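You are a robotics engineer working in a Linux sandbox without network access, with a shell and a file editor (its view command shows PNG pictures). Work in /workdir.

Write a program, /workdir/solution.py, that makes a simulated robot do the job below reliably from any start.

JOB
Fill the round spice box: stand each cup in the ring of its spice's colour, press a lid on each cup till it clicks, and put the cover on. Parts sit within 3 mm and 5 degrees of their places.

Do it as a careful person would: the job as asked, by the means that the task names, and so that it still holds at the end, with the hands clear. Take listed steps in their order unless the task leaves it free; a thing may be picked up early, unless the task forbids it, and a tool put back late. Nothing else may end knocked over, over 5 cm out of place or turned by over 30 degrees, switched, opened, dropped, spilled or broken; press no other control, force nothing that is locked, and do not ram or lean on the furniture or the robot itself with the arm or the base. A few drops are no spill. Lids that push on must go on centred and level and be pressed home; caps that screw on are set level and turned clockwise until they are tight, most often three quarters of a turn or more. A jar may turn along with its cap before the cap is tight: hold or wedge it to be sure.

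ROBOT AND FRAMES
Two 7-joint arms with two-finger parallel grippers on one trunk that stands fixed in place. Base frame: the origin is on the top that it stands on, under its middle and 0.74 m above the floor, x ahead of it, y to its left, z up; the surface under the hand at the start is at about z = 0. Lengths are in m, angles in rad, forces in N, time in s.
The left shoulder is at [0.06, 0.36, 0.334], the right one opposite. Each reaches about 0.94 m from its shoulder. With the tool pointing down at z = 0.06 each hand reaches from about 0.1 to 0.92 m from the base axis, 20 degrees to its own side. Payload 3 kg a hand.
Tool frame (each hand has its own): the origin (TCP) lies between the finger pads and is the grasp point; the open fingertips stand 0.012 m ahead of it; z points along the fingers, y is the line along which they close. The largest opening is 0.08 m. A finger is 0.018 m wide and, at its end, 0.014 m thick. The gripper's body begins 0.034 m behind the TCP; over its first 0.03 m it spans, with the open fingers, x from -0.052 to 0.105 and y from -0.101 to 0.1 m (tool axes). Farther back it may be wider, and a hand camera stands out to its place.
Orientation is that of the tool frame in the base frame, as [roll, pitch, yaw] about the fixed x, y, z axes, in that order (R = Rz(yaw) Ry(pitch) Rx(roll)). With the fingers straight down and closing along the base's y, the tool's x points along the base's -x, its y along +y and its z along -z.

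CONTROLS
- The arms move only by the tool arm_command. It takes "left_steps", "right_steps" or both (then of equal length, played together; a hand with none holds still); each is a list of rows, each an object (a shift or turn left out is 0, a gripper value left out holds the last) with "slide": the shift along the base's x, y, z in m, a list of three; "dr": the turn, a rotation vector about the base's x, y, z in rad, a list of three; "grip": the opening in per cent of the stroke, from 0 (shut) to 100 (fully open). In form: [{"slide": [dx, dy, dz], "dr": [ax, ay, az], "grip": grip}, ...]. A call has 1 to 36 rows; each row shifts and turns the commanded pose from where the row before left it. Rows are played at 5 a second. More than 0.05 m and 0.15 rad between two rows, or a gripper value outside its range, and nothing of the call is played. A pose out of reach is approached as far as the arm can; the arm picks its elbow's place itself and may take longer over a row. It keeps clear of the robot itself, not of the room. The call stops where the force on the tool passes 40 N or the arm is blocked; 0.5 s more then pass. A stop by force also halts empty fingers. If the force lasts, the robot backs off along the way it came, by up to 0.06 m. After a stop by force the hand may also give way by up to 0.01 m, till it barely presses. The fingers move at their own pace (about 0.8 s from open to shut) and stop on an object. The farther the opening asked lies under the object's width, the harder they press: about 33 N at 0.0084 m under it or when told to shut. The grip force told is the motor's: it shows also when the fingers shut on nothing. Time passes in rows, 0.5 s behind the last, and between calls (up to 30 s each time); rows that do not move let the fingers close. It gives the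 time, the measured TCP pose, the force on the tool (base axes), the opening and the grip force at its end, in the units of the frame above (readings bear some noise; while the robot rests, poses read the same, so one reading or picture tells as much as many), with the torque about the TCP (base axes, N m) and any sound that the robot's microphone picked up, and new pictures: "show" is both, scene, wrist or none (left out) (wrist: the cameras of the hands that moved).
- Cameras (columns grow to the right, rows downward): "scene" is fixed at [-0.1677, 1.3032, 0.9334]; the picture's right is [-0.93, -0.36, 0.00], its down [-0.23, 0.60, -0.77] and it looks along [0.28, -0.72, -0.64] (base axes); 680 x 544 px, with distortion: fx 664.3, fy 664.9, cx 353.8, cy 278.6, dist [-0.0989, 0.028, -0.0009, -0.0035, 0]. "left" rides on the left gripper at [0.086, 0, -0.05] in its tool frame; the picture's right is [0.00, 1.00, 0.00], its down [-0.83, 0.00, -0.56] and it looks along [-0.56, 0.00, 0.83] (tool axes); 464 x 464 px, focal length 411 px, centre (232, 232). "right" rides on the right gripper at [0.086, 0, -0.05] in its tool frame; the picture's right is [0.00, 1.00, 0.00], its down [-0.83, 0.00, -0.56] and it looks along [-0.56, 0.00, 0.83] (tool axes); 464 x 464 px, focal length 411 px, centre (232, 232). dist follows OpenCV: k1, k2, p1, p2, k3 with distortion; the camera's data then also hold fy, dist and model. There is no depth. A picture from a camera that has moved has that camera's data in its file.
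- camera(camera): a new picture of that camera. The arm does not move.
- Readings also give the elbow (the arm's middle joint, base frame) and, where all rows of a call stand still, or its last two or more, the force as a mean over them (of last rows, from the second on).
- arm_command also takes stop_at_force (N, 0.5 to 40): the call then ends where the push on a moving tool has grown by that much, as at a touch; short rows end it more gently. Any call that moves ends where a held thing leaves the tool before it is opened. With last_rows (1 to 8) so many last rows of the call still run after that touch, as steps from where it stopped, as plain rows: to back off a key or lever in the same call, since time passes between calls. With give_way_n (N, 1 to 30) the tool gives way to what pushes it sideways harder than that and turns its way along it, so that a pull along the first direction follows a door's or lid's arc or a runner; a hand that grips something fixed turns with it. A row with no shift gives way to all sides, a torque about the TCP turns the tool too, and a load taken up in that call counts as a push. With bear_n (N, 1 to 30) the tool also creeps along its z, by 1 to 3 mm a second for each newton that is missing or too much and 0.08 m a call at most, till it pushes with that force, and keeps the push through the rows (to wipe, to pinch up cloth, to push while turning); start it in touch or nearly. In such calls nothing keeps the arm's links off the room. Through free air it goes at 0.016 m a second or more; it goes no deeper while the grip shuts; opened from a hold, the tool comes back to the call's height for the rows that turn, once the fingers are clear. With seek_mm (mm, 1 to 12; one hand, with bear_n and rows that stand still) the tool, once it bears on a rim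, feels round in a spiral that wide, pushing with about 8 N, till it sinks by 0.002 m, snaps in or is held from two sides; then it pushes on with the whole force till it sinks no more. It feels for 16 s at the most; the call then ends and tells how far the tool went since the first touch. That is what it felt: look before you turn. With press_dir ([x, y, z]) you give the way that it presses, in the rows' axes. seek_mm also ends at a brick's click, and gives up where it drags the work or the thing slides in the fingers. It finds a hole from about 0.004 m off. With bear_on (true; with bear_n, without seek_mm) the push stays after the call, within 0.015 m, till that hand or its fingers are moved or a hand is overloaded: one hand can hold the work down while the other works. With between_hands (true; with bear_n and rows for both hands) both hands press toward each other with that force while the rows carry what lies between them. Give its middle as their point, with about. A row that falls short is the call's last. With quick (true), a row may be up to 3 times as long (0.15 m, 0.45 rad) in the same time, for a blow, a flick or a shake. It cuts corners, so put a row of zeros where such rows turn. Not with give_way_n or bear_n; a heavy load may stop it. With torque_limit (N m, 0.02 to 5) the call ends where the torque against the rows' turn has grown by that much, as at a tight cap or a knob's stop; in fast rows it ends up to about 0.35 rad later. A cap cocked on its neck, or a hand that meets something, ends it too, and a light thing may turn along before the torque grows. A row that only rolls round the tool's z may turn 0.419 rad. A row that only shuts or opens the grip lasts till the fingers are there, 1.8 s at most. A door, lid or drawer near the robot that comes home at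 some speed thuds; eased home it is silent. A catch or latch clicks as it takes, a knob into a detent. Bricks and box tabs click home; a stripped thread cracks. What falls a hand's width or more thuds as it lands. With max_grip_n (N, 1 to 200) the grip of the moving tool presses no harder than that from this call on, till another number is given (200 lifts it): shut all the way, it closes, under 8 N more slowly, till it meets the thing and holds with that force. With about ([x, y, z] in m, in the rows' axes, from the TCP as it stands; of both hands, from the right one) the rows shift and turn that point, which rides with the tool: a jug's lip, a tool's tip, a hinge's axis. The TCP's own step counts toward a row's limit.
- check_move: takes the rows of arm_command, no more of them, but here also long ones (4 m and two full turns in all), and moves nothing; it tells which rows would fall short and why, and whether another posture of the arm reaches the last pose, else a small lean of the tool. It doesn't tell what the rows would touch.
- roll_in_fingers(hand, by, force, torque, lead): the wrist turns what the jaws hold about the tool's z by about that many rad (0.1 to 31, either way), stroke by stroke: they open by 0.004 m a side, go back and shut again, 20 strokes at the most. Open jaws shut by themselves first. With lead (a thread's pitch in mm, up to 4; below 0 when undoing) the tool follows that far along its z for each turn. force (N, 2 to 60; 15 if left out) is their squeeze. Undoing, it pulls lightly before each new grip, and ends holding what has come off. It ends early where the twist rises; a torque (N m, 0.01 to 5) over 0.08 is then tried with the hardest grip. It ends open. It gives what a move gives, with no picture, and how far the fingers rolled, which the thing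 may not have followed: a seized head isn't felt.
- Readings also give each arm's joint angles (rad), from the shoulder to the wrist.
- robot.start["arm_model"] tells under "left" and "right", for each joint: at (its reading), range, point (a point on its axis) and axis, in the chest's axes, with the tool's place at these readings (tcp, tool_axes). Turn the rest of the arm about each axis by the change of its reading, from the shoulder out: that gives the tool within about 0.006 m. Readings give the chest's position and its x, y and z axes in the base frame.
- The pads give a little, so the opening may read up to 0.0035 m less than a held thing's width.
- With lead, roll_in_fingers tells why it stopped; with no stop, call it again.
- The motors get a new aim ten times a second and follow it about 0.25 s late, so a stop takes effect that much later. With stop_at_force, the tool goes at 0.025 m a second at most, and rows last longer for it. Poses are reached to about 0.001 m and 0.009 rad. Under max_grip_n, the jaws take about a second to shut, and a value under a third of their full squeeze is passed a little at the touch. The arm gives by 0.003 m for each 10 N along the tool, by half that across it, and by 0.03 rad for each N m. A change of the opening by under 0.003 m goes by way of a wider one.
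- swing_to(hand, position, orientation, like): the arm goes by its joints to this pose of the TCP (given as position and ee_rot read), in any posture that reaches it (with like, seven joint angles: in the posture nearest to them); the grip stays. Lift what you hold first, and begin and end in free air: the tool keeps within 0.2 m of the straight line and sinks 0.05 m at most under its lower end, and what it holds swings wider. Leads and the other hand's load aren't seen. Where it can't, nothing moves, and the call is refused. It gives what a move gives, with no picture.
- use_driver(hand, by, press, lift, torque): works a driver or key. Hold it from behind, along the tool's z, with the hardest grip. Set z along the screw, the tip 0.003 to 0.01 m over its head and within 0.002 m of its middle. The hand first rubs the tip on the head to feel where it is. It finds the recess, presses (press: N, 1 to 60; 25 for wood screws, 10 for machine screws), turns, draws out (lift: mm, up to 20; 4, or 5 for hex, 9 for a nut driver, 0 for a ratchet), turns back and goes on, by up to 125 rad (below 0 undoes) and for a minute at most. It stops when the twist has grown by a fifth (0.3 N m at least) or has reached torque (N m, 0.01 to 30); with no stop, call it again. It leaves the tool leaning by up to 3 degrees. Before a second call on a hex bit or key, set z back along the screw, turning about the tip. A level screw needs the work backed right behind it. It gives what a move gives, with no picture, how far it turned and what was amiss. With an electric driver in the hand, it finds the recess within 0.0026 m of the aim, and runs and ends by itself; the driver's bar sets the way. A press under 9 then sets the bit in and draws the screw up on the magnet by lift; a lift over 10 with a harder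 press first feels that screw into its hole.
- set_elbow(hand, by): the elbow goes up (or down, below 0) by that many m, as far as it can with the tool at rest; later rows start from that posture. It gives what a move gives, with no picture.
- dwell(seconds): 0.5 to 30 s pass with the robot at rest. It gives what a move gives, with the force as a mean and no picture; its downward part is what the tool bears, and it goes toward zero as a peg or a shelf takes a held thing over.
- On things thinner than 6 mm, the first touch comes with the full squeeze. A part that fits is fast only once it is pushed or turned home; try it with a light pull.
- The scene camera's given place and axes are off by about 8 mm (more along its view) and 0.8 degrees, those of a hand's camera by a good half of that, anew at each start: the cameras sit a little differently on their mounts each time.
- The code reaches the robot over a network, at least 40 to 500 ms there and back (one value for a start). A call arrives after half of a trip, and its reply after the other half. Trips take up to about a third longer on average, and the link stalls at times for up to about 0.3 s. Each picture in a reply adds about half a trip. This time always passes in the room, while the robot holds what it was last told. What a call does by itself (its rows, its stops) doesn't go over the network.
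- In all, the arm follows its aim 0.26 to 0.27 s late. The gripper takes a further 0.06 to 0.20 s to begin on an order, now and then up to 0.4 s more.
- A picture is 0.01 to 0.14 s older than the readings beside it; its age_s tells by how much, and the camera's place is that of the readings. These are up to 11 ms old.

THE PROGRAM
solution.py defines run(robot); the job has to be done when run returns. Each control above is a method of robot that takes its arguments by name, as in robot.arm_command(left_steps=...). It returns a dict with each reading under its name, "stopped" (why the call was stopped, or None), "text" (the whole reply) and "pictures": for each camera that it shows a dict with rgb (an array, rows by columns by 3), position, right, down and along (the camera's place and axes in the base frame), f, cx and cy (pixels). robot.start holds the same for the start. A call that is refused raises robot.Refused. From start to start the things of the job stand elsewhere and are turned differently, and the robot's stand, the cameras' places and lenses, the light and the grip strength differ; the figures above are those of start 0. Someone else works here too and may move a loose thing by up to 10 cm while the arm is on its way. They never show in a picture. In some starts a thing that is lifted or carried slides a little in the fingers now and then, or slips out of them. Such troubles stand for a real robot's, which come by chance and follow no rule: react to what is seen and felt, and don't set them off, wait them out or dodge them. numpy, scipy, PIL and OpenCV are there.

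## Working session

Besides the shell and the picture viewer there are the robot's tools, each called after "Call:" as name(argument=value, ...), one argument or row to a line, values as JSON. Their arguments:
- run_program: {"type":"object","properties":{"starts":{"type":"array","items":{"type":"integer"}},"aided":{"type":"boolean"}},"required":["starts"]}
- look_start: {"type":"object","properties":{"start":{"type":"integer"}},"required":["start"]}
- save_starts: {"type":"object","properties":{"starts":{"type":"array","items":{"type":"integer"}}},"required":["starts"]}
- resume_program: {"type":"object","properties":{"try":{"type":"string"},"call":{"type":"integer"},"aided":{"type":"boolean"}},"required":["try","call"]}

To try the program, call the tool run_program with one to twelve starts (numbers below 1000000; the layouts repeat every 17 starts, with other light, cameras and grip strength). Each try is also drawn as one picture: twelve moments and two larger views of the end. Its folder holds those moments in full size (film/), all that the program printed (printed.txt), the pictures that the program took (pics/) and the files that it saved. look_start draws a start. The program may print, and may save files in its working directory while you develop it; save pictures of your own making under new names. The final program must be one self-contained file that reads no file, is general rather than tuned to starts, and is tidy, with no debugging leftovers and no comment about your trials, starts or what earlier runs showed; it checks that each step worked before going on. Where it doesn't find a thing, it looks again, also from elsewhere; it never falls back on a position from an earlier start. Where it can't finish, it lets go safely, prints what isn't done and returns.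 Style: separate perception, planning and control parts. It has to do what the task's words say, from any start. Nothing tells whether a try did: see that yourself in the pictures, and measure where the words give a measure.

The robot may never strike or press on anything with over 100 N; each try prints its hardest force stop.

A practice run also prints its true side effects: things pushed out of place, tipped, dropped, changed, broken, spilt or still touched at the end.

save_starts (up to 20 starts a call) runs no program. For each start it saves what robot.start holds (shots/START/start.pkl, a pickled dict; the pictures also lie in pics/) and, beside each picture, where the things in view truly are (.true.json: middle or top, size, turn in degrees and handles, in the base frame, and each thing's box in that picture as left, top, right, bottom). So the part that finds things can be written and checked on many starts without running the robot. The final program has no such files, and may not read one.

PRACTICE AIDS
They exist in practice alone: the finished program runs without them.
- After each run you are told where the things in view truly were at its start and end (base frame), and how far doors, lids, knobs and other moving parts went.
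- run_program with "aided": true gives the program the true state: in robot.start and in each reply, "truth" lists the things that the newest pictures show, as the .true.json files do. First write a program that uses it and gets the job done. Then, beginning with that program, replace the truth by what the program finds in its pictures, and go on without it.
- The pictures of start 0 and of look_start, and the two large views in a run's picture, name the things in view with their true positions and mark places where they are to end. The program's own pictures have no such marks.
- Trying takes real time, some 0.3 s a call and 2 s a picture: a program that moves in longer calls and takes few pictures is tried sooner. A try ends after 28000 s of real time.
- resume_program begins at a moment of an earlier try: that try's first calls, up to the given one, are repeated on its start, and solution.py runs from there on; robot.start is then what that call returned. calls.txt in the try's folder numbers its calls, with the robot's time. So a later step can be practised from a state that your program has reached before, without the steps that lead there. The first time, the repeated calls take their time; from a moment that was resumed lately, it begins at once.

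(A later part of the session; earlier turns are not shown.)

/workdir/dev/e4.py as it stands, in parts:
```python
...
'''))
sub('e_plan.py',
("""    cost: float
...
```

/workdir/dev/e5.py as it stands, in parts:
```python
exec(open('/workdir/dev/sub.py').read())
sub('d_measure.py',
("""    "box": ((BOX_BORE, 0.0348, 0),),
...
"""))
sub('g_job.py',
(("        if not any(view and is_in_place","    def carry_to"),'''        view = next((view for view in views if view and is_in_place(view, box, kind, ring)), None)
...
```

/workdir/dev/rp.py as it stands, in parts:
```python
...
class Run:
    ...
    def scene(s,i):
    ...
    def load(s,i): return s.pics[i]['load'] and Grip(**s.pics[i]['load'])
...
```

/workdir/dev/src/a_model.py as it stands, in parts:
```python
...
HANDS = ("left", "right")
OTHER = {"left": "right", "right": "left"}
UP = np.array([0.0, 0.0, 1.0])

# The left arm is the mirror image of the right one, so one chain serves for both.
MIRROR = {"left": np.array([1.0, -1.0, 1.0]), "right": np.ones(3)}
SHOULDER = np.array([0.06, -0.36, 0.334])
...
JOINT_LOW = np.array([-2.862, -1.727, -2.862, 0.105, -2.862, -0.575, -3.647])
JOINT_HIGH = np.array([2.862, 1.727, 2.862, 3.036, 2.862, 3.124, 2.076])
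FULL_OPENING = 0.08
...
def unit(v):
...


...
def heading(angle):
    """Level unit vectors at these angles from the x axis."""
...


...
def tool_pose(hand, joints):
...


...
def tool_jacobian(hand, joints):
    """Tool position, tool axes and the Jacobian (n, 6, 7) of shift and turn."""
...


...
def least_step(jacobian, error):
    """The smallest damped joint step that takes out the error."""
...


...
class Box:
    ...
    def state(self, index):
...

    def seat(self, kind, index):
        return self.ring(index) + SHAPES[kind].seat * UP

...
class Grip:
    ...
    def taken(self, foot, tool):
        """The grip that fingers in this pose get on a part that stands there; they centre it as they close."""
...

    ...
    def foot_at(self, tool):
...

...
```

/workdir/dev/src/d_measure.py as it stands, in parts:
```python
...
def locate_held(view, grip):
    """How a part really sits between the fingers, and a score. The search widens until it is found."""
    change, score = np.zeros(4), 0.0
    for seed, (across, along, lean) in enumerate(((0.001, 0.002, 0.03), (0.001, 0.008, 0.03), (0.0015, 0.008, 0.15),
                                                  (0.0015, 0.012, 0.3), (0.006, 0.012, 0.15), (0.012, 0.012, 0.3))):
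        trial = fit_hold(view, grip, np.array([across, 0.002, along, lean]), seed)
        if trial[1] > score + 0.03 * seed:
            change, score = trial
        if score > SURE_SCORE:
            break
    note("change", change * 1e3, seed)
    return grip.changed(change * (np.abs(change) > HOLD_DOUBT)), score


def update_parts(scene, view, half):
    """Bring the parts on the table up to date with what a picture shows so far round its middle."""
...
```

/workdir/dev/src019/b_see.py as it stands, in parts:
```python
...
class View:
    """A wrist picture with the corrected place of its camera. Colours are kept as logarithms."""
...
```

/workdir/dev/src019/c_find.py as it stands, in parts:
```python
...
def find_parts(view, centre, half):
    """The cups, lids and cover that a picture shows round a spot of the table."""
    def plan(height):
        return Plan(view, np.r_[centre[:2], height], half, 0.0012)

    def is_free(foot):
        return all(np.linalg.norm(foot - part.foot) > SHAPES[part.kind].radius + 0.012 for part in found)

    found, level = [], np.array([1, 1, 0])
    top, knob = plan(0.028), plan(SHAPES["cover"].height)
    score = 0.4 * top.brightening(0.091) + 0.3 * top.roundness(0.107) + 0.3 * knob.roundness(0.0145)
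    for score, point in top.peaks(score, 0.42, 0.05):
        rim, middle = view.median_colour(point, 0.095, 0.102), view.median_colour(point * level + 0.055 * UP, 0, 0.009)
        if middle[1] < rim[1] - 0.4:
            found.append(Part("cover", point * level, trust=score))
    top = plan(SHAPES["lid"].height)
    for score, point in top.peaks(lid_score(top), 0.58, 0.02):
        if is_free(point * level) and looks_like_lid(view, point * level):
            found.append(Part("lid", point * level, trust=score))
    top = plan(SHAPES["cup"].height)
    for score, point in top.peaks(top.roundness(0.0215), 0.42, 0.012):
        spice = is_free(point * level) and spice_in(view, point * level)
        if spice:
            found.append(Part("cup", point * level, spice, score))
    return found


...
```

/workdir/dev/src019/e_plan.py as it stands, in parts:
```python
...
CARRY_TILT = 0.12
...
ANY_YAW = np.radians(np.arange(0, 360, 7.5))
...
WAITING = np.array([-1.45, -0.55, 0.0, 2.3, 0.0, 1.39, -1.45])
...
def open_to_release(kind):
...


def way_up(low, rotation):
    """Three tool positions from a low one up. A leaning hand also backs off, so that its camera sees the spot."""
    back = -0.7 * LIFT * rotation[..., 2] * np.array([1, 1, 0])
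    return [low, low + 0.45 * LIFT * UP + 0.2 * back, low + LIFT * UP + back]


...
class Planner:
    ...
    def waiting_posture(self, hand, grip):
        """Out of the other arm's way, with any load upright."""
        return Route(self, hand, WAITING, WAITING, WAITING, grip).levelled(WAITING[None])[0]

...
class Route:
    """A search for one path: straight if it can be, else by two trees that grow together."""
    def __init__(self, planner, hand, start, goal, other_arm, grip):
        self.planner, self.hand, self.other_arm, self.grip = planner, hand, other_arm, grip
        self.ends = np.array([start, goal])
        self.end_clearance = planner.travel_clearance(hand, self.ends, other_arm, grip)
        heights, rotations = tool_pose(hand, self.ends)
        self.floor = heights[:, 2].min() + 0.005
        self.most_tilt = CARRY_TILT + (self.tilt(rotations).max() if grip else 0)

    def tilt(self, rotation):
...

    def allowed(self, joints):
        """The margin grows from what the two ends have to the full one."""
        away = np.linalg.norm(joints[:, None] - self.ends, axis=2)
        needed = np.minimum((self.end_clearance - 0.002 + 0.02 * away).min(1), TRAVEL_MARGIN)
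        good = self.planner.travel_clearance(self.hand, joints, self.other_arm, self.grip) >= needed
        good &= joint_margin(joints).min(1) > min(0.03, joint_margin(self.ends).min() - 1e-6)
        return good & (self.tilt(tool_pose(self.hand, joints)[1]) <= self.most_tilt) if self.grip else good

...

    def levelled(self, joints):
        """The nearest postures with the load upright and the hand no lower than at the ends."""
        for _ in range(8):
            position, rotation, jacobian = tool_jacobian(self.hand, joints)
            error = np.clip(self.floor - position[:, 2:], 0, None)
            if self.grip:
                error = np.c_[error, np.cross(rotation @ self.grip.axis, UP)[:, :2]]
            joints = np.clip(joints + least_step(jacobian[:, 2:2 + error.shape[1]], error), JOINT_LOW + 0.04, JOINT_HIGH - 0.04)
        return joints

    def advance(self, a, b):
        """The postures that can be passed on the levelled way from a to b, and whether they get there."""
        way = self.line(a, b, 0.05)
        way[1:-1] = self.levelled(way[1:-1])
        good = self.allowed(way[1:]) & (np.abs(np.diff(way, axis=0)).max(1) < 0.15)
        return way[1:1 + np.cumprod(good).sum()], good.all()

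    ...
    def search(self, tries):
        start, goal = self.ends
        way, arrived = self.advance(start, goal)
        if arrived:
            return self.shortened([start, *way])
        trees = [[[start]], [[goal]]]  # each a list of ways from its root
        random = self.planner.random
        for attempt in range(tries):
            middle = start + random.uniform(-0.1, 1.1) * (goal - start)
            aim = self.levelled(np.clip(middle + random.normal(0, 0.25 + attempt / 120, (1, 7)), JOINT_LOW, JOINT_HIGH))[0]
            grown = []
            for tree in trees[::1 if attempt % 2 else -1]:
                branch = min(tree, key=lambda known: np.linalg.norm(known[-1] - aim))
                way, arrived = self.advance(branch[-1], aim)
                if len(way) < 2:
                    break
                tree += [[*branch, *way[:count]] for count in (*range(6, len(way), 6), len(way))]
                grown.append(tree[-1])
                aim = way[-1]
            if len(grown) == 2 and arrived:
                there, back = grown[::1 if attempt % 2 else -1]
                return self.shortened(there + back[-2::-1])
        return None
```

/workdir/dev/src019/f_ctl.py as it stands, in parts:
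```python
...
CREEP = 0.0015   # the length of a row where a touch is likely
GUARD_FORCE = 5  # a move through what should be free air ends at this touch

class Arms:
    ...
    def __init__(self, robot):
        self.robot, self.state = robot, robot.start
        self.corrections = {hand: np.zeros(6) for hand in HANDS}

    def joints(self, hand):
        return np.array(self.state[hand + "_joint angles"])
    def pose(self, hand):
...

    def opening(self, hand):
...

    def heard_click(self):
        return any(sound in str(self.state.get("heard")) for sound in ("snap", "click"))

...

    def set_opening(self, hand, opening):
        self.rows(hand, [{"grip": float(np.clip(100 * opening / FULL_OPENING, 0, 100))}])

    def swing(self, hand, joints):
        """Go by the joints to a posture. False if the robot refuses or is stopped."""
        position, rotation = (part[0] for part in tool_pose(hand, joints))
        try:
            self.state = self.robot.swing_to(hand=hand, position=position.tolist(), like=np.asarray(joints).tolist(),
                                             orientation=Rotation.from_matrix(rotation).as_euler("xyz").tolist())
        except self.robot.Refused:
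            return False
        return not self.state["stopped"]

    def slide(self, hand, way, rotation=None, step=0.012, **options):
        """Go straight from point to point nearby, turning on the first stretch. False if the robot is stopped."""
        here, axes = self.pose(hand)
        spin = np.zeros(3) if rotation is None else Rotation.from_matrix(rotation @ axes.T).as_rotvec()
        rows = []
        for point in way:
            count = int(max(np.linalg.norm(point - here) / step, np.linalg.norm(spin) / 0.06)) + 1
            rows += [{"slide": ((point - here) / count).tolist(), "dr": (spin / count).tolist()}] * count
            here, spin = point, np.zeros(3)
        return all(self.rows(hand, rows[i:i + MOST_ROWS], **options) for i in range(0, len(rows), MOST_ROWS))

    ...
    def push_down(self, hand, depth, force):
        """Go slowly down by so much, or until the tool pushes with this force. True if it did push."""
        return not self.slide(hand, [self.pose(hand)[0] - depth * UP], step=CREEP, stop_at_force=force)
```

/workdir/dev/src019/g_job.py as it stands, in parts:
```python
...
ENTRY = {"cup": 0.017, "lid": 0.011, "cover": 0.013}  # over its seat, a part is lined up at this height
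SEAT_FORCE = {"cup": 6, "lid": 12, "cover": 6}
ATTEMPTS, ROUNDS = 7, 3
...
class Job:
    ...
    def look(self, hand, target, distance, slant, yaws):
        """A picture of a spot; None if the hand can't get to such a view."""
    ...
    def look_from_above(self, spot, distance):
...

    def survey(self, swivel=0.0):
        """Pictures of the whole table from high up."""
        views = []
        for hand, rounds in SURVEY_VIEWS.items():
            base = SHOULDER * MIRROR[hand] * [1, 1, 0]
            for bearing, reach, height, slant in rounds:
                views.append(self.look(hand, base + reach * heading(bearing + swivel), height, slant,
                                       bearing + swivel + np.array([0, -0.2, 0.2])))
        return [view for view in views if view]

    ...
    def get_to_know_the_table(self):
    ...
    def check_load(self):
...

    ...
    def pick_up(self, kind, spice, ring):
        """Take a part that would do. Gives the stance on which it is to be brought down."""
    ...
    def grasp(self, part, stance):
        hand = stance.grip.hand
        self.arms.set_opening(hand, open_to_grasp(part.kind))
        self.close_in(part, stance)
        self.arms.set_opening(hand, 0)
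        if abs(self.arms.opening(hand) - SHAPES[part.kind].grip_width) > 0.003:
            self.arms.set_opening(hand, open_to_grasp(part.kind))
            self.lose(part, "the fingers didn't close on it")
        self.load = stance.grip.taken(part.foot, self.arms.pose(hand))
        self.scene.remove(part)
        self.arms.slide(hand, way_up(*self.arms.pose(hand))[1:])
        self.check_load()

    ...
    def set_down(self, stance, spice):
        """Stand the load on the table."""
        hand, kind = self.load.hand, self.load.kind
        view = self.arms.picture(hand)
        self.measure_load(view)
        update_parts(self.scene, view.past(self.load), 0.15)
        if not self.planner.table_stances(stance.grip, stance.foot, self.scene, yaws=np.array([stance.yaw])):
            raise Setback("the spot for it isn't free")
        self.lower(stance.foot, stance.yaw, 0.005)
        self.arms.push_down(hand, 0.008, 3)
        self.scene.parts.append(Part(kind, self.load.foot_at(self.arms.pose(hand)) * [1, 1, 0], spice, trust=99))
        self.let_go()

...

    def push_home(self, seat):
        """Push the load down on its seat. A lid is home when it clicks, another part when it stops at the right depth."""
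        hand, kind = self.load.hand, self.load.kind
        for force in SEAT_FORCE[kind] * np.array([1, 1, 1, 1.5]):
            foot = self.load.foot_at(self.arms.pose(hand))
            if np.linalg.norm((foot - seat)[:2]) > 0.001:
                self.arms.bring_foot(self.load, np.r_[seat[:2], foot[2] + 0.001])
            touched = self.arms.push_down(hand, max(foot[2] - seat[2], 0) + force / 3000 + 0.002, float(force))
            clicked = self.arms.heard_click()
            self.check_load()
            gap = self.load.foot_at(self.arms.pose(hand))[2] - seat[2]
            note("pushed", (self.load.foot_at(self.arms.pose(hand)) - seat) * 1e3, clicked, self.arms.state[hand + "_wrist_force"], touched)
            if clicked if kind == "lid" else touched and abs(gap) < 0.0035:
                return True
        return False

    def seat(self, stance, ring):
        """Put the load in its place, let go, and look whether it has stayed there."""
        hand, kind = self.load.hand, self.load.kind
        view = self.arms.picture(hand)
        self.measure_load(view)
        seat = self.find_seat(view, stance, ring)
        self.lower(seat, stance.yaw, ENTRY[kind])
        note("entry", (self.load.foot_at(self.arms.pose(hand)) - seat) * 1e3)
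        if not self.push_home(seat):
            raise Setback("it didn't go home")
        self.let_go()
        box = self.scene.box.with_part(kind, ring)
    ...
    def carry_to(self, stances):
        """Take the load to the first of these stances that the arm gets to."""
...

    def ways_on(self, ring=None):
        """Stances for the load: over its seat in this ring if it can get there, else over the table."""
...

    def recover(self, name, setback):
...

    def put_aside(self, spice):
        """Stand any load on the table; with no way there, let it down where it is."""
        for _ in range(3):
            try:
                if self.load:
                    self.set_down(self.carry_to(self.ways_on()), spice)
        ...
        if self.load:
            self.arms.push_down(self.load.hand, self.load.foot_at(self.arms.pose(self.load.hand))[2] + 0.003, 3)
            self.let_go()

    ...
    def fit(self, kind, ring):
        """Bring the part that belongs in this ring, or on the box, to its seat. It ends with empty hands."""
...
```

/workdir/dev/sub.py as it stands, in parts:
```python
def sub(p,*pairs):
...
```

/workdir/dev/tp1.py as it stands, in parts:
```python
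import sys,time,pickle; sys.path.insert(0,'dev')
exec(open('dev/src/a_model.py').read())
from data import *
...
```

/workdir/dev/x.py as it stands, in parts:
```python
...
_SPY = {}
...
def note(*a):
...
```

```bash
cd /workdir; cat > dev/q.py <<'E'
exec(open('/workdir/dev/sub.py').read())
sub('d_measure.py',('''    note("change", change * 1e3, seed)\n''',''))
sub('e_plan.py',
('''        return Route(self, hand, WAITING, WAITING, WAITING, grip).levelled(WAITING[None])[0]''',
 '''        return Route(self, hand, WAITING, WAITING, WAITING, grip).levelled(WAITING[None], 0.0)[0]'''),
('''        self.most_tilt = CARRY_TILT + (self.tilt(rotations).max() if grip else 0)''',
 '''        self.end_tilt = self.tilt(rotations).max() if grip else 0'''),
('''<= self.most_tilt)''','''<= self.end_tilt + CARRY_TILT)'''),
(('    def levelled(','    def advance('),'''    def levelled(self, joints, slack):
        """The nearest postures with the load upright, but for this slack, and the hand no lower than at the ends."""
        for _ in range(8):
            position, rotation, jacobian = tool_jacobian(self.hand, joints)
            error = np.clip(self.floor - position[:, 2:], 0, None)
            if self.grip:
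                righting = unit(np.cross(rotation @ self.grip.axis, UP) + 1e-12)[:, :2]
                error = np.c_[error, righting * np.clip(self.tilt(rotation) - slack, 0, None)[:, None]]
            joints = np.clip(joints + least_step(jacobian[:, 2:2 + error.shape[1]], error), JOINT_LOW + 0.04, JOINT_HIGH - 0.04)
        return joints

'''),
('self.levelled(way[1:-1])','self.levelled(way[1:-1], self.end_tilt)'),
('''            aim = self.levelled(np.clip(middle + random.normal(0, 0.25 + attempt / 120, (1, 7)), JOINT_LOW, JOINT_HIGH))[0]''',
'''            aim = np.clip(middle + random.normal(0, 0.25 + attempt / 120, (1, 7)), JOINT_LOW, JOINT_HIGH)
            aim = self.levelled(aim, self.end_tilt)[0]'''))
sub('f_ctl.py',
('''GUARD_FORCE = 5  #''','''TOUCH_FORCE = 3
GUARD_FORCE = 5  #'''),
('''        self.corrections = {hand: np.zeros(6) for hand in HANDS}
''','''        self.corrections = {hand: np.zeros(6) for hand in HANDS}
        self.clicks = 0
'''),
(('    def heard_click(','    def set_opening('),'''    def force(self, hand):
        return np.array(self.state[hand + "_wrist_force"])

    def call(self, control, **arguments):
        """False if the robot refuses the call or is stopped."""
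        try:
            self.state = control(**arguments)
        except self.robot.Refused:
            return False
        self.clicks += any(sound in str(self.state.get("heard")) for sound in ("snap", "click"))
        return not self.state["stopped"]

    def picture(self, hand):
        """A picture from the wrist, once that has come to rest."""
        self.call(self.robot.dwell, seconds=0.5)
        picture = self.robot.camera(camera=hand)["pictures"][hand]
        return View(hand, picture, self.pose(hand), self.opening(hand), self.corrections[hand])

    def rows(self, hand, rows, **options):
        return self.call(self.robot.arm_command, **{hand + "_steps": rows}, **options)

'''),
(('        """Go by the joints to a posture.','    def slide('),'''        """Go by the joints to a posture."""
        position, rotation = (part[0] for part in tool_pose(hand, joints))
        return self.call(self.robot.swing_to, hand=hand, position=position.tolist(), like=np.asarray(joints).tolist(),
                         orientation=Rotation.from_matrix(rotation).as_euler("xyz").tolist())

'''),
('''step=CREEP, stop_at_force=force)''','''step=CREEP, stop_at_force=force)

    def work_in(self, hand, shift, radius):
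        """Bear down lightly and spiral round a point so far off, so that a part which has caught on a rim drops in."""
        turns = np.arange(25) / 10
        way = np.minimum(turns / 1.3, 1)[:, None] * (shift + radius * heading(2 * np.pi * turns))
        steps = np.diff(np.vstack([way, np.tile(shift, (5, 1))]), axis=0)
        self.rows(hand, [{"slide": step.tolist()} for step in steps], bear_n=TOUCH_FORCE, press_dir=(-UP).tolist())'''))
sub('g_job.py',
('''SEAT_FORCE = {"cup": 6, "lid": 12, "cover": 6}''','''PLAY = {"cup": 0.002, "lid": 0.0015, "cover": 0.0025}  # the radius of the spiral that works it in
LID_FORCE = 12'''),
('''self.arms.push_down(hand, 0.008, 3)''','''self.arms.push_down(hand, 0.008, TOUCH_FORCE)'''),
('''[2] + 0.003, 3)''','''[2] + 0.003, TOUCH_FORCE)'''),
('''        self.load = stance.grip.taken(part.foot, self.arms.pose(hand))
''','''        self.load, self.arms.clicks = stance.grip.taken(part.foot, self.arms.pose(hand)), 0
'''),
(('    def push_home(','    def seat('),'''    def push_home(self, seat):
        """Push the load down on its seat and work it in where it catches.

        A lid is home when it clicks, a cup when it stops at the right depth. The cover may rest
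        on one side and yet seem deep enough, so it is always worked in.
        """
        hand, kind, aim = self.load.hand, self.load.kind, seat

        def miss():
            return aim - self.load.foot_at(self.arms.pose(hand))

        for attempt, force in enumerate(TOUCH_FORCE * np.array([1, 1, 1.5, 3.0])):
            if attempt:
                self.arms.work_in(hand, miss() * LEVEL, PLAY[kind])
                note("worked", -miss() * 1e3, self.arms.force(hand))
                aim = aim + 0.0005 * (self.arms.force(hand) * LEVEL).clip(-2, 2)
            touched = self.arms.push_down(hand, max(-miss()[2], 0) + 0.004, force)
            self.check_load()
            note("pushed", (self.load.foot_at(self.arms.pose(hand)) - seat) * 1e3, self.arms.clicks, self.arms.force(hand), touched)
            if kind == "lid" and self.arms.clicks:
                self.arms.push_down(hand, 0.006, LID_FORCE)
                return True
            if kind != "lid" and touched and abs(miss()[2]) < 0.004 and (kind == "cup" or attempt):
                return True
        return False

'''))
sub('a_model.py',('UP = np.array([0.0, 0.0, 1.0])\n','UP = np.array([0.0, 0.0, 1.0])\nLEVEL = np.array([1.0, 1.0, 0.0])\n'))
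import re
for f in ('a_model','c_find','e_plan','g_job'):
    p=f'/workdir/dev/src/{f}.py'; s=open(p).read()
    s=s.replace('* np.array([1, 1, 0])','* LEVEL').replace('* [1, 1, 0]','* LEVEL').replace('point * level','point * LEVEL').replace('found, level = [], np.array([1, 1, 0])','found = []')
    open(p,'w').write(s)
E
python3 dev/q.py; grep -n "level\b" dev/src/*.py | head; cat > dev/e2.py <<'E'

import zlib
RNG = None
def stray_views(job, at, tag):
    at = np.r_[at[:2], 0.03]; first = len(_SPY['s'].pics)
    hands = sorted(HANDS, key=lambda hand: np.linalg.norm(at - SHOULDER * MIRROR[hand]))
    for slant, yaws in [(0.1, ANY_YAW[::3])] + [(0.6, a + np.linspace(-0.7, 0.7, 5)) for a in (1.05, -1.05, 3.14)]:
        next(filter(None, (job.look(hand, at, 0.28, slant, yaws) for hand in hands)), None)
    note('DROP', tag, 'pics', first, len(_SPY['s'].pics), 'at', at.round(4).tolist())

def truth_near(job, name):
    return [t for t in job.arms.state.get('truth') or [] if name in t['name']]

def drop(job, kind, ring, mode):
    spice = job.scene.box.spices[ring] if kind == 'cup' else ''
    for _ in range(4):
        try:
            planned = [] if job.load else [job.pick_up(kind, spice, ring)]
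            if mode == 'table': break
            stance = job.carry_to(chain(planned, job.ways_on(ring)))
            if stance.on_box: break
            job.set_down(stance, spice)
        except Setback as s: job.recover(kind, s)
    if not job.load: return
    hand = job.load.hand; g = float(100 * open_to_release(kind) / FULL_OPENING)
    d = unit((job.scene.box.centre + 0.03 * heading(RNG.uniform(0, 6.3)) - job.arms.pose(hand)[0]) * LEVEL)
    if mode == 'still': job.arms.rows(hand, [{'grip': g}])
    elif mode == 'table': job.arms.rows(hand, [{'slide': (0.025 * d).tolist()}, {'slide': (0.025 * d).tolist(), 'grip': g}, {'slide': (0.025 * d).tolist()}, {'slide': (0.015 * d).tolist()}])
    else:
        d = heading(RNG.uniform(0, 6.3)); job.arms.slide(hand, [job.arms.pose(hand)[0] - 0.06 * d])
        job.arms.rows(hand, [{'slide': (0.02 * d).tolist(), 'grip': g}] + [{'slide': (0.02 * d).tolist()}] * 2)
    job.arms.call(job.robot_dwell, seconds=1.5)
    at = job.load.foot_at(job.arms.pose(hand)); job.load = None
    if mode == 'table':
        job.lost_at = at; view = job.look_from_above(at * LEVEL, 0.4)
        bad = [t for t in _SPY['s'].pics[-1]['truth'] if t['name'].endswith(kind) and t['tilt'] > 3 and np.linalg.norm(np.array(t['centre']) - at) < 0.25]
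        update_parts(job.scene, view, 0.25); job.lost_at = None; note('TABLE', kind, bad)
        if not bad: return
    stray_views(job, at, f'{kind} {spice or "-"} {ring} {mode}')

def _work(self):
    global RNG
    seed = zlib.crc32(self.arms.robot.start['pictures']['scene']['rgb'].tobytes()); RNG = np.random.default_rng(seed)
    self.robot_dwell = self.arms.robot.dwell
    if not self.get_to_know_the_table(): return
    drop(self, 'lid', 0, 'table'); drop(self, 'cup', 6, 'table'); drop(self, 'lid', 0, 'table'); drop(self, 'cup', 5, 'table')
    if RNG.random() < 0.5:
        n = RNG.integers(0, 5)
        for ring in range(7):
            if ring < n: self.fit('cup', ring)
            else: drop(self, 'cup', ring, RNG.choice(['still', 'moving']))
    else:
        for ring in range(7): self.fit('cup', ring)
        n = RNG.integers(0, 3)
        for ring in range(7):
            if ring < n: self.fit('lid', ring)
            elif ring < n + 4: drop(self, 'lid', ring, RNG.choice(['still', 'moving']))
Job.work = _work
E
dev/build.sh dev/x.py dev/e2.py
```

```text
dev/src/a_model.py:90:    """Fingers down and closing level; a positive lean lifts the camera's side of the hand."""
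dev/src/b_see.py:72:        """Of a level disc or annulus; NaN if less than half of it shows."""
1744 solution.py
```

Call:
run_program(
  starts=[0,1,2,3,4,6,7,8,12,13],
  aided=true,
)

```text
start 0: the program ran to its end; ended at 836 s after 441 calls; force stops 0; side effects: none; picture: runs/021_start0/film.png
truly, at the start (base frame, m): round spice box middle [0.335, 0.34, 0.018], turned -90.0 degrees; salt cup middle [0.402, -0.059, 0.02], turned -122.0 degrees; turmeric cup middle [0.238, 0.15, 0.02], turned -154.0 degrees; chilli cup middle [0.33, 0.177, 0.02], turned -74.0 degrees; pepper cup middle [0.231, -0.073, 0.02], turned -6.0 degrees; coriander cup middle [0.319, -0.027, 0.02], turned 123.0 degrees; cinnamon cup middle [0.432, 0.102, 0.02], turned 0.0 degrees; box cover middle [0.4, 0.626, 0.028], turned 95.0 degrees; cup lid middle [0.3, 0.07, 0.006], turned 165.0 degrees; cup lid middle [0.507, 0.371, 0.006], turned -169.0 degrees; cup lid middle [0.229, 0.524, 0.006], turned 75.0 degrees; cup lid middle [0.097, 0.703, 0.006], turned 14.0 degrees; cup lid middle [0.153, 0.452, 0.006], turned 169.0 degrees; cup lid middle [0.213, 0.687, 0.006], turned -34.0 degrees; leaflet middle [0.656, 0.356, 0.133], turned -91.0 degrees; narrow sleeve middle [0.41, -0.18, 0.036], turned 90.0 degrees
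truly, at the end (base frame, m): round spice box middle [0.335, 0.34, 0.018], turned -90.0 degrees; salt cup middle [0.335, 0.341, 0.024], turned -107.0 degrees; turmeric cup middle [0.282, 0.371, 0.032], turned 38.0 degrees; chilli cup middle [0.28, 0.308, 0.024], turned -105.0 degrees; cardamom cup middle [0.39, 0.308, 0.03], turned 104.0 degrees; pepper cup middle [0.524, 0.261, 0.02], turned -145.0 degrees; coriander cup middle [0.51, 0.36, 0.025], turned 3.0 degrees; cinnamon cup middle [0.335, 0.404, 0.024], turned 31.0 degrees; box cover middle [0.4, 0.626, 0.028], turned 95.0 degrees; cup lid middle [0.083, 0.201, 0.006], turned -160.0 degrees; cup lid middle [0.299, 0.131, 0.006], turned 168.0 degrees; cup lid middle [0.46, 0.37, 0.006], turned -169.0 degrees; cup lid middle [0.229, 0.524, 0.006], turned 75.0 degrees; cup lid middle [0.097, 0.703, 0.006], turned 14.0 degrees; cup lid middle [0.153, 0.452, 0.006], turned 169.0 degrees; cup lid middle [0.213, 0.687, 0.006], turned -34.0 degrees
real 1231 cpu 128

start 1: the program ran to its end; ended at 764 s after 424 calls; force stops 0; side effects: none; picture: runs/021_start1/film.png
truly, at the start (base frame, m): round spice box middle [0.334, 0.009, 0.018], turned -92.0 degrees; salt cup middle [0.285, -0.212, 0.02], turned -39.0 degrees; turmeric cup middle [0.235, -0.377, 0.02], turned 62.0 degrees; chilli cup middle [0.121, -0.244, 0.02], turned 61.0 degrees; cardamom cup middle [0.495, -0.046, 0.02], turned -175.0 degrees; pepper cup middle [0.126, -0.065, 0.02], turned -103.0 degrees; coriander cup middle [0.513, 0.087, 0.02], turned -146.0 degrees; cinnamon cup middle [0.515, -0.17, 0.02], turned -116.0 degrees; box cover middle [0.426, 0.269, 0.028], turned 89.0 degrees; cup lid middle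 [0.206, -0.213, 0.006], turned -169.0 degrees; cup lid middle [0.453, -0.273, 0.006], turned 86.0 degrees; cup lid middle [0.234, 0.365, 0.006], turned -11.0 degrees; cup lid middle [0.121, 0.077, 0.006], turned 10.0 degrees; cup lid middle [0.247, 0.269, 0.006], turned 180.0 degrees; cup lid middle [0.326, 0.458, 0.006], turned -128.0 degrees; cup lid middle [0.037, 0.156, 0.006], turned -89.0 degrees
truly, at the end (base frame, m): round spice box middle [0.334, 0.009, 0.018], turned -92.0 degrees; salt cup middle [0.335, 0.009, 0.024], turned -26.0 degrees; turmeric cup middle [0.28, 0.042, 0.024], turned 9.0 degrees; chilli cup middle [0.277, -0.021, 0.024], turned 29.0 degrees; cardamom cup middle [0.37, -0.061, 0.037], turned -123.0 degrees; pepper cup middle [0.391, 0.039, 0.03], turned -79.0 degrees; coriander cup middle [0.392, -0.007, 0.043], turned -142.0 degrees; cinnamon cup middle [0.337, 0.073, 0.024], turned 167.0 degrees; box cover middle [0.426, 0.269, 0.028], turned 89.0 degrees; cup lid middle [0.206, -0.213, 0.006], turned -169.0 degrees; cup lid middle [0.453, -0.273, 0.006], turned 86.0 degrees; cup lid middle [0.258, 0.323, 0.006], turned -11.0 degrees; cup lid middle [0.121, 0.077, 0.006], turned 10.0 degrees; cup lid middle [0.247, 0.269, 0.006], turned 180.0 degrees; cup lid middle [0.342, 0.42, 0.006], turned -127.0 degrees; cup lid middle [0.037, 0.156, 0.006], turned -89.0 degrees
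real 1233 cpu 160

start 2: the program ran to its end; ended at 763 s after 428 calls; force stops 0; side effects: none; picture: runs/021_start2/film.png
truly, at the start (base frame, m): round spice box middle [0.367, -0.062, 0.018], turned -86.0 degrees; salt cup middle [0.377, -0.319, 0.02], turned 112.0 degrees; turmeric cup middle [0.304, -0.473, 0.02], turned -118.0 degrees; chilli cup middle [0.253, -0.227, 0.02], turned -108.0 degrees; cardamom cup middle [0.46, -0.224, 0.02], turned 55.0 degrees; pepper cup middle [0.163, -0.163, 0.02], turned 45.0 degrees; coriander cup middle [0.281, -0.343, 0.02], turned 4.0 degrees; cinnamon cup middle [0.474, -0.432, 0.02], turned 141.0 degrees; box cover middle [0.41, 0.195, 0.028], turned 84.0 degrees; cup lid middle [0.355, -0.229, 0.006], turned 24.0 degrees; cup lid middle [0.074, -0.224, 0.006], turned 38.0 degrees; cup lid middle [0.202, 0.061, 0.006], turned 115.0 degrees; cup lid middle [0.198, -0.022, 0.006], turned -145.0 degrees; cup lid middle [0.47, 0.355, 0.006], turned 178.0 degrees; cup lid middle [0.051, 0.148, 0.006], turned 49.0 degrees; cup lid middle [0.148, 0.264, 0.006], turned 161.0 degrees
truly, at the end (base frame, m): round spice box middle [0.367, -0.062, 0.018], turned -86.0 degrees; salt cup middle [0.4, -0.082, 0.036], turned 118.0 degrees; turmeric cup middle [0.155, -0.088, 0.024], turned -1.0 degrees; chilli cup middle [0.314, -0.097, 0.024], turned -97.0 degrees; cardamom cup middle [0.42, -0.026, 0.03], turned 139.0 degrees; pepper cup middle [0.447, -0.073, 0.051], turned 85.0 degrees; coriander cup middle [0.303, -0.039, 0.033], turned 38.0 degrees; cinnamon cup middle [0.363, 0.001, 0.024], turned -171.0 degrees; box cover middle [0.425, 0.264, 0.028], turned 84.0 degrees; cup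 lid middle [0.356, -0.19, 0.006], turned 24.0 degrees; cup lid middle [0.074, -0.224, 0.006], turned 38.0 degrees; cup lid middle [0.202, 0.061, 0.006], turned 115.0 degrees; cup lid middle [0.185, -0.017, 0.006], turned -145.0 degrees; cup lid middle [0.466, 0.344, 0.035], turned 174.0 degrees; cup lid middle [0.051, 0.148, 0.006], turned 49.0 degrees; cup lid middle [0.148, 0.264, 0.006], turned 161.0 degrees
real 1086 cpu 113

start 3: the program ran to its end; ended at 1287 s after 691 calls; force stops 0; side effects: none; picture: runs/021_start3/film.png
truly, at the start (base frame, m): round spice box middle [0.339, 0.336, 0.018], turned -3.0 degrees; salt cup middle [0.283, -0.066, 0.02], turned -137.0 degrees; turmeric cup middle [0.147, 0.17, 0.02], turned 173.0 degrees; chilli cup middle [0.326, 0.045, 0.02], turned 156.0 degrees; cardamom cup middle [0.339, 0.162, 0.02], turned -91.0 degrees; pepper cup middle [0.189, -0.086, 0.02], turned -157.0 degrees; coriander cup middle [0.504, 0.264, 0.02], turned 130.0 degrees; cinnamon cup middle [0.404, 0.08, 0.02], turned -75.0 degrees; box cover middle [0.385, 0.597, 0.028], turned 91.0 degrees; cup lid middle [0.195, 0.048, 0.006], turned 48.0 degrees; cup lid middle [0.448, 0.168, 0.006], turned 71.0 degrees; cup lid middle [0.22, 0.509, 0.006], turned -138.0 degrees; cup lid middle [0.515, 0.396, 0.006], turned -86.0 degrees; cup lid middle [0.354, 0.755, 0.006], turned 8.0 degrees; cup lid middle [0.194, 0.64, 0.006], turned -169.0 degrees; cup lid middle [0.134, 0.738, 0.006], turned 61.0 degrees
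truly, at the end (base frame, m): round spice box middle [0.339, 0.336, 0.018], turned -2.0 degrees; salt cup middle [0.339, 0.337, 0.024], turned 168.0 degrees; turmeric cup middle [0.304, 0.281, 0.024], turned 155.0 degrees; chilli cup middle [0.367, 0.28, 0.024], turned -161.0 degrees; cardamom cup middle [0.402, 0.334, 0.024], turned -11.0 degrees; pepper cup middle [0.372, 0.389, 0.024], turned 21.0 degrees; coriander cup middle [0.31, 0.392, 0.024], turned -105.0 degrees; cinnamon cup middle [0.274, 0.339, 0.024], turned -70.0 degrees; box cover middle [0.385, 0.597, 0.028], turned 91.0 degrees; cup lid middle [0.286, 0.23, 0.023], turned 94.0 degrees; cup lid middle [0.372, 0.389, 0.043], turned -141.0 degrees; cup lid middle [0.358, 0.478, 0.022], turned -178.0 degrees; cup lid middle [0.339, 0.337, 0.043], turned -126.0 degrees; cup lid middle [0.367, 0.28, 0.044], turned -138.0 degrees; cup lid middle [0.294, 0.309, 0.04], turned 11.0 degrees; cup lid middle [0.134, 0.738, 0.006], turned 61.0 degrees
real 1950 cpu 194

start 4: the program ran to its end; ended at 674 s after 381 calls; force stops 0; side effects: none; picture: runs/021_start4/film.png
truly, at the start (base frame, m): round spice box middle [0.422, 0.237, 0.018], turned -11.0 degrees; salt cup middle [0.252, -0.182, 0.02], turned 158.0 degrees; turmeric cup middle [0.187, -0.016, 0.02], turned -23.0 degrees; chilli cup middle [0.063, 0.155, 0.02], turned -58.0 degrees; cardamom cup middle [0.234, 0.076, 0.02], turned 113.0 degrees; pepper cup middle [0.105, 0.001, 0.02], turned -170.0 degrees; cinnamon cup middle [0.488, 0.057, 0.02], turned -166.0 degrees; box cover middle [0.358, 0.519, 0.028], turned 86.0 degrees; cup lid middle [0.339, 0.042, 0.006], turned 59.0 degrees; cup lid middle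 [0.306, -0.101, 0.006], turned -60.0 degrees; cup lid middle [0.18, 0.444, 0.006], turned 96.0 degrees; cup lid middle [0.193, 0.255, 0.006], turned -88.0 degrees; cup lid middle [0.418, 0.696, 0.006], turned 129.0 degrees; leaflet middle [0.667, 0.258, 0.133], turned -90.0 degrees; narrow sleeve middle [0.41, -0.28, 0.036], turned 90.0 degrees; steel post middle [0.33, -0.29, 0.072], turned 90.0 degrees
truly, at the end (base frame, m): round spice box middle [0.422, 0.237, 0.018], turned -11.0 degrees; salt cup middle [0.422, 0.237, 0.024], turned 116.0 degrees; turmeric cup middle [0.381, 0.189, 0.024], turned -93.0 degrees; chilli cup middle [0.444, 0.177, 0.03], turned -102.0 degrees; cardamom cup middle [0.483, 0.225, 0.024], turned 87.0 degrees; pepper cup middle [0.463, 0.285, 0.031], turned -94.0 degrees; coriander cup middle [0.401, 0.298, 0.024], turned 152.0 degrees; cinnamon cup middle [0.359, 0.248, 0.024], turned 161.0 degrees; box cover middle [0.358, 0.519, 0.028], turned 86.0 degrees; cup lid middle [0.35, 0.089, 0.006], turned 59.0 degrees; cup lid middle [0.315, -0.078, 0.006], turned -60.0 degrees; cup lid middle [0.193, 0.255, 0.006], turned -88.0 degrees; cup lid middle [0.418, 0.696, 0.006], turned 129.0 degrees; leaflet middle [0.667, 0.258, 0.133], turned -90.0 degrees
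truly, parts that move: brown mailer right inner wall turns from 90 (shut) to 0 (open) degrees: 0 at the start, 0 to 0 on the way, 0 at the end
real 1101 cpu 125

start 6: the program ran to its end; ended at 1474 s after 716 calls; force stops 0; side effects: none; picture: runs/021_start6/film.png
truly, at the start (base frame, m): round spice box middle [0.335, -0.063, 0.018], turned -85.0 degrees; salt cup middle [0.346, -0.231, 0.02], turned -131.0 degrees; turmeric cup middle [0.506, -0.082, 0.02], turned -71.0 degrees; chilli cup middle [0.106, -0.009, 0.02], turned 76.0 degrees; cardamom cup middle [0.325, -0.352, 0.02], turned -88.0 degrees; pepper cup middle [0.265, -0.255, 0.02], turned 62.0 degrees; coriander cup middle [0.434, -0.248, 0.02], turned 99.0 degrees; cinnamon cup middle [0.475, -0.345, 0.02], turned 153.0 degrees; box cover middle [0.414, 0.179, 0.028], turned 91.0 degrees; cup lid middle [0.482, -0.448, 0.006], turned 170.0 degrees; cup lid middle [0.329, -0.496, 0.006], turned 128.0 degrees; cup lid middle [0.137, 0.105, 0.006], turned 100.0 degrees; cup lid middle [0.244, 0.119, 0.006], turned -51.0 degrees; cup lid middle [0.07, 0.217, 0.006], turned 144.0 degrees; leaflet middle [0.654, -0.098, 0.133], turned -89.0 degrees; narrow sleeve middle [0.41, -0.58, 0.036], turned 90.0 degrees
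truly, at the end (base frame, m): round spice box middle [0.335, -0.063, 0.018], turned -85.0 degrees; salt cup middle [0.384, -0.026, 0.033], turned -124.0 degrees; turmeric cup middle [0.54, -0.08, 0.029], turned -111.0 degrees; chilli cup middle [0.284, -0.099, 0.03], turned 98.0 degrees; cardamom cup middle [0.34, -0.126, 0.024], turned -57.0 degrees; pepper cup middle [0.392, -0.09, 0.024], turned 57.0 degrees; coriander cup middle [0.329, 0.0, 0.03], turned 93.0 degrees; cinnamon cup middle [0.334, -0.063, 0.031], turned 69.0 degrees; cup lid middle [0.322, -0.442, 0.006], turned 128.0 degrees; cup lid middle [0.264, 0.086, 0.006], turned -52.0 degrees; cup lid middle [0.07, 0.217, 0.006], turned 144.0 degrees; leaflet middle [0.654, -0.098, 0.133], turned -89.0 degrees
truly, parts that move: brown mailer right lid wing turns from 90 (shut) to 0 (open) degrees: 0 at the start, 0 to 0 on the way, 0 at the end
cup: none is found within reach
cup: none is found within reach
cup: none is found within reach
cup: none is found within reach
real 1954 cpu 246

start 7: the program ran to its end; ended at 824 s after 441 calls; force stops 0; side effects: none; picture: runs/021_start7/film.png
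truly, at the start (base frame, m): round spice box middle [0.323, 0.347, 0.018], turned -91.0 degrees; salt cup middle [0.523, -0.014, 0.02], turned -27.0 degrees; turmeric cup middle [0.18, -0.071, 0.02], turned 13.0 degrees; pepper cup middle [0.387, 0.141, 0.02], turned 111.0 degrees; coriander cup middle [0.448, 0.049, 0.02], turned 173.0 degrees; cinnamon cup middle [0.478, 0.262, 0.02], turned -9.0 degrees; box cover middle [0.4, 0.598, 0.028], turned 90.0 degrees; cup lid middle [0.101, 0.058, 0.006], turned -105.0 degrees; cup lid middle [0.148, 0.475, 0.006], turned -132.0 degrees; cup lid middle [0.134, 0.619, 0.006], turned -113.0 degrees; cup lid middle [0.473, 0.753, 0.006], turned 168.0 degrees; cup lid middle [0.175, 0.72, 0.006], turned 68.0 degrees; cup lid middle [0.36, 0.759, 0.006], turned 119.0 degrees; leaflet middle [0.654, 0.355, 0.133], turned -92.0 degrees
truly, at the end (base frame, m): round spice box middle [0.323, 0.347, 0.018], turned -91.0 degrees; salt cup middle [0.323, 0.347, 0.024], turned 17.0 degrees; turmeric cup middle [0.269, 0.379, 0.03], turned -103.0 degrees; chilli cup middle [0.322, 0.284, 0.031], turned -35.0 degrees; cardamom cup middle [0.319, 0.331, 0.064], turned -164.0 degrees; pepper cup middle [0.377, 0.314, 0.024], turned 126.0 degrees; coriander cup middle [0.379, 0.377, 0.03], turned 46.0 degrees; cinnamon cup middle [0.324, 0.411, 0.024], turned 57.0 degrees; box cover middle [0.4, 0.598, 0.028], turned 90.0 degrees; cup lid middle [0.136, 0.087, 0.006], turned -106.0 degrees; cup lid middle [0.277, 0.177, 0.006], turned 161.0 degrees; cup lid middle [0.148, 0.475, 0.006], turned -132.0 degrees; cup lid middle [0.134, 0.619, 0.006], turned -113.0 degrees; cup lid middle [0.473, 0.753, 0.006], turned 168.0 degrees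; cup lid middle [0.175, 0.72, 0.006], turned 68.0 degrees; cup lid middle [0.36, 0.759, 0.006], turned 119.0 degrees
real 1243 cpu 121

start 8: the program ran to its end; ended at 1041 s after 590 calls; force stops 0; side effects: none; picture: runs/021_start8/film.png
truly, at the start (base frame, m): round spice box middle [0.335, -0.06, 0.018], turned -90.0 degrees; salt cup middle [0.249, -0.285, 0.02], turned 42.0 degrees; turmeric cup middle [0.197, -0.419, 0.02], turned -65.0 degrees; chilli cup middle [0.49, -0.183, 0.02], turned 9.0 degrees; cardamom cup middle [0.335, -0.304, 0.02], turned 102.0 degrees; pepper cup middle [0.466, -0.38, 0.02], turned 99.0 degrees; coriander cup middle [0.312, -0.209, 0.02], turned 85.0 degrees; cinnamon cup middle [0.476, -0.257, 0.02], turned 180.0 degrees; box cover middle [0.409, 0.194, 0.028], turned 86.0 degrees; cup lid middle [0.169, -0.23, 0.006], turned -15.0 degrees; cup lid middle [0.315, -0.433, 0.006], turned -49.0 degrees; cup lid middle [0.168, 0.133, 0.006], turned 113.0 degrees; cup lid middle [0.129, -0.085, 0.006], turned -69.0 degrees; cup lid middle [0.249, 0.388, 0.006], turned 11.0 degrees; cup lid middle [0.245, 0.293, 0.006], turned 99.0 degrees; cup lid middle [0.171, 0.27, 0.006], turned 11.0 degrees
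truly, at the end (base frame, m): round spice box middle [0.335, -0.06, 0.018], turned -90.0 degrees; salt cup middle [0.336, -0.059, 0.024], turned 72.0 degrees; turmeric cup middle [0.28, -0.027, 0.024], turned -95.0 degrees; chilli cup middle [0.28, -0.091, 0.024], turned 54.0 degrees; cardamom cup middle [0.335, -0.123, 0.024], turned 85.0 degrees; pepper cup middle [0.39, -0.092, 0.024], turned 122.0 degrees; coriander cup middle [0.391, -0.028, 0.024], turned -169.0 degrees; cinnamon cup middle [0.335, 0.004, 0.024], turned 67.0 degrees; box cover middle [0.409, 0.194, 0.028], turned 86.0 degrees; cup lid middle [0.336, -0.059, 0.043], turned -7.0 degrees; cup lid middle [0.292, -0.035, 0.052], turned -27.0 degrees; cup lid middle [0.341, -0.025, 0.04], turned -144.0 degrees; cup lid middle [0.317, -0.058, 0.061], turned -8.0 degrees; cup lid middle [0.247, 0.311, 0.006], turned 1.0 degrees; cup lid middle [0.371, -0.063, 0.052], turned -78.0 degrees; cup lid middle [0.202, 0.227, 0.006], turned 11.0 degrees
real 1534 cpu 163

start 12: the program ran to its end; ended at 1154 s after 621 calls; force stops 0; side effects: none; picture: runs/021_start12/film.png
truly, at the start (base frame, m): round spice box middle [0.342, 0.152, 0.018], turned -91.0 degrees; salt cup middle [0.403, -0.282, 0.02], turned 130.0 degrees; turmeric cup middle [0.12, -0.088, 0.02], turned -134.0 degrees; chilli cup middle [0.138, 0.033, 0.02], turned 104.0 degrees; cardamom cup middle [0.123, -0.173, 0.02], turned 47.0 degrees; pepper cup middle [0.353, -0.16, 0.02], turned -108.0 degrees; coriander cup middle [0.303, -0.019, 0.02], turned 141.0 degrees; cinnamon cup middle [0.392, -0.06, 0.02], turned -94.0 degrees; box cover middle [0.402, 0.425, 0.028], turned 91.0 degrees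; cup lid middle [0.477, -0.15, 0.006], turned -62.0 degrees; cup lid middle [0.265, -0.213, 0.006], turned 23.0 degrees; cup lid middle [0.056, 0.169, 0.006], turned 21.0 degrees; cup lid middle [0.141, 0.135, 0.006], turned -161.0 degrees; cup lid middle [0.145, 0.46, 0.006], turned 65.0 degrees; cup lid middle [0.356, 0.605, 0.006], turned 64.0 degrees; leaflet middle [0.628, 0.034, 0.133], turned -90.0 degrees
truly, at the end (base frame, m): round spice box middle [0.342, 0.153, 0.018], turned -91.0 degrees; salt cup middle [0.343, 0.153, 0.024], turned 55.0 degrees; turmeric cup middle [0.287, 0.186, 0.024], turned -30.0 degrees; chilli cup middle [0.287, 0.123, 0.024], turned 103.0 degrees; cardamom cup middle [0.341, 0.09, 0.024], turned -149.0 degrees; pepper cup middle [0.396, 0.119, 0.024], turned -102.0 degrees; coriander cup middle [0.398, 0.184, 0.024], turned 86.0 degrees; cinnamon cup middle [0.344, 0.216, 0.024], turned -65.0 degrees; box cover middle [0.402, 0.425, 0.028], turned 91.0 degrees; cup lid middle [0.453, -0.104, 0.006], turned -59.0 degrees; cup lid middle [0.26, -0.179, 0.006], turned 23.0 degrees; cup lid middle [0.311, 0.185, 0.034], turned -77.0 degrees; cup lid middle [0.343, 0.153, 0.043], turned 137.0 degrees; cup lid middle [0.301, 0.126, 0.044], turned 169.0 degrees; cup lid middle [0.279, 0.094, 0.041], turned -37.0 degrees; cup lid middle [0.393, 0.118, 0.047], turned -58.0 degrees
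truly, parts that move: brown mailer right inner wall turns from 90 (shut) to 0 (open) degrees: 0 at the start, 0 to 0 on the way, 0 at the end; brown mailer right wall top turns from 90 (shut) to 0 (open) degrees: 0 at the start, 0 to 0 on the way, 0 at the end
real 1723 cpu 173

start 13: the program ran to its end; ended at 1017 s after 581 calls; force stops 2, the hardest at 42 N; side effects: none; picture: runs/021_start13/film.png
truly, at the start (base frame, m): round spice box middle [0.329, 0.453, 0.018], turned -91.0 degrees; salt cup middle [0.514, 0.03, 0.02], turned 152.0 degrees; turmeric cup middle [0.397, 0.252, 0.02], turned 90.0 degrees; chilli cup middle [0.531, 0.29, 0.02], turned 112.0 degrees; cardamom cup middle [0.283, 0.206, 0.02], turned -99.0 degrees; coriander cup middle [0.529, 0.182, 0.02], turned 68.0 degrees; cinnamon cup middle [0.431, 0.034, 0.02], turned -125.0 degrees; box cover middle [0.4, 0.698, 0.028], turned 90.0 degrees; cup lid middle [0.148, 0.16, 0.006], turned -1.0 degrees; cup lid middle [0.378, 0.164, 0.006], turned -154.0 degrees; cup lid middle [0.292, 0.867, 0.006], turned -30.0 degrees; cup lid middle [0.2, 0.661, 0.006], turned 162.0 degrees; cup lid middle [0.094, 0.529, 0.006], turned 81.0 degrees; cup lid middle [0.174, 0.745, 0.006], turned -54.0 degrees; cup lid middle [0.03, 0.724, 0.006], turned -69.0 degrees; curry powder box middle [0.035, 1.02, 0.01], turned -86.0 degrees
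truly, at the end (base frame, m): round spice box middle [0.327, 0.455, 0.018], turned -90.0 degrees; salt cup middle [0.328, 0.456, 0.024], turned -27.0 degrees; turmeric cup middle [0.272, 0.488, 0.024], turned 97.0 degrees; chilli cup middle [0.272, 0.424, 0.024], turned -116.0 degrees; cardamom cup middle [0.327, 0.393, 0.024], turned -96.0 degrees; pepper cup middle [0.383, 0.423, 0.024], turned -103.0 degrees; coriander cup middle [0.382, 0.487, 0.024], turned 127.0 degrees; cinnamon cup middle [0.328, 0.519, 0.024], turned -50.0 degrees; box cover middle [0.4, 0.698, 0.028], turned 90.0 degrees; cup lid middle [0.383, 0.423, 0.043], turned -62.0 degrees; cup lid middle [0.328, 0.456, 0.043], turned -46.0 degrees; cup lid middle [0.292, 0.867, 0.006], turned -30.0 degrees; cup lid middle [0.291, 0.435, 0.052], turned 139.0 degrees; cup lid middle [0.3, 0.598, 0.006], turned 86.0 degrees; cup lid middle [0.437, 0.54, 0.006], turned -46.0 degrees; cup lid middle [0.167, 0.573, 0.006], turned 54.0 degrees
lid: it isn't where it was seen
real 1615 cpu 168
```

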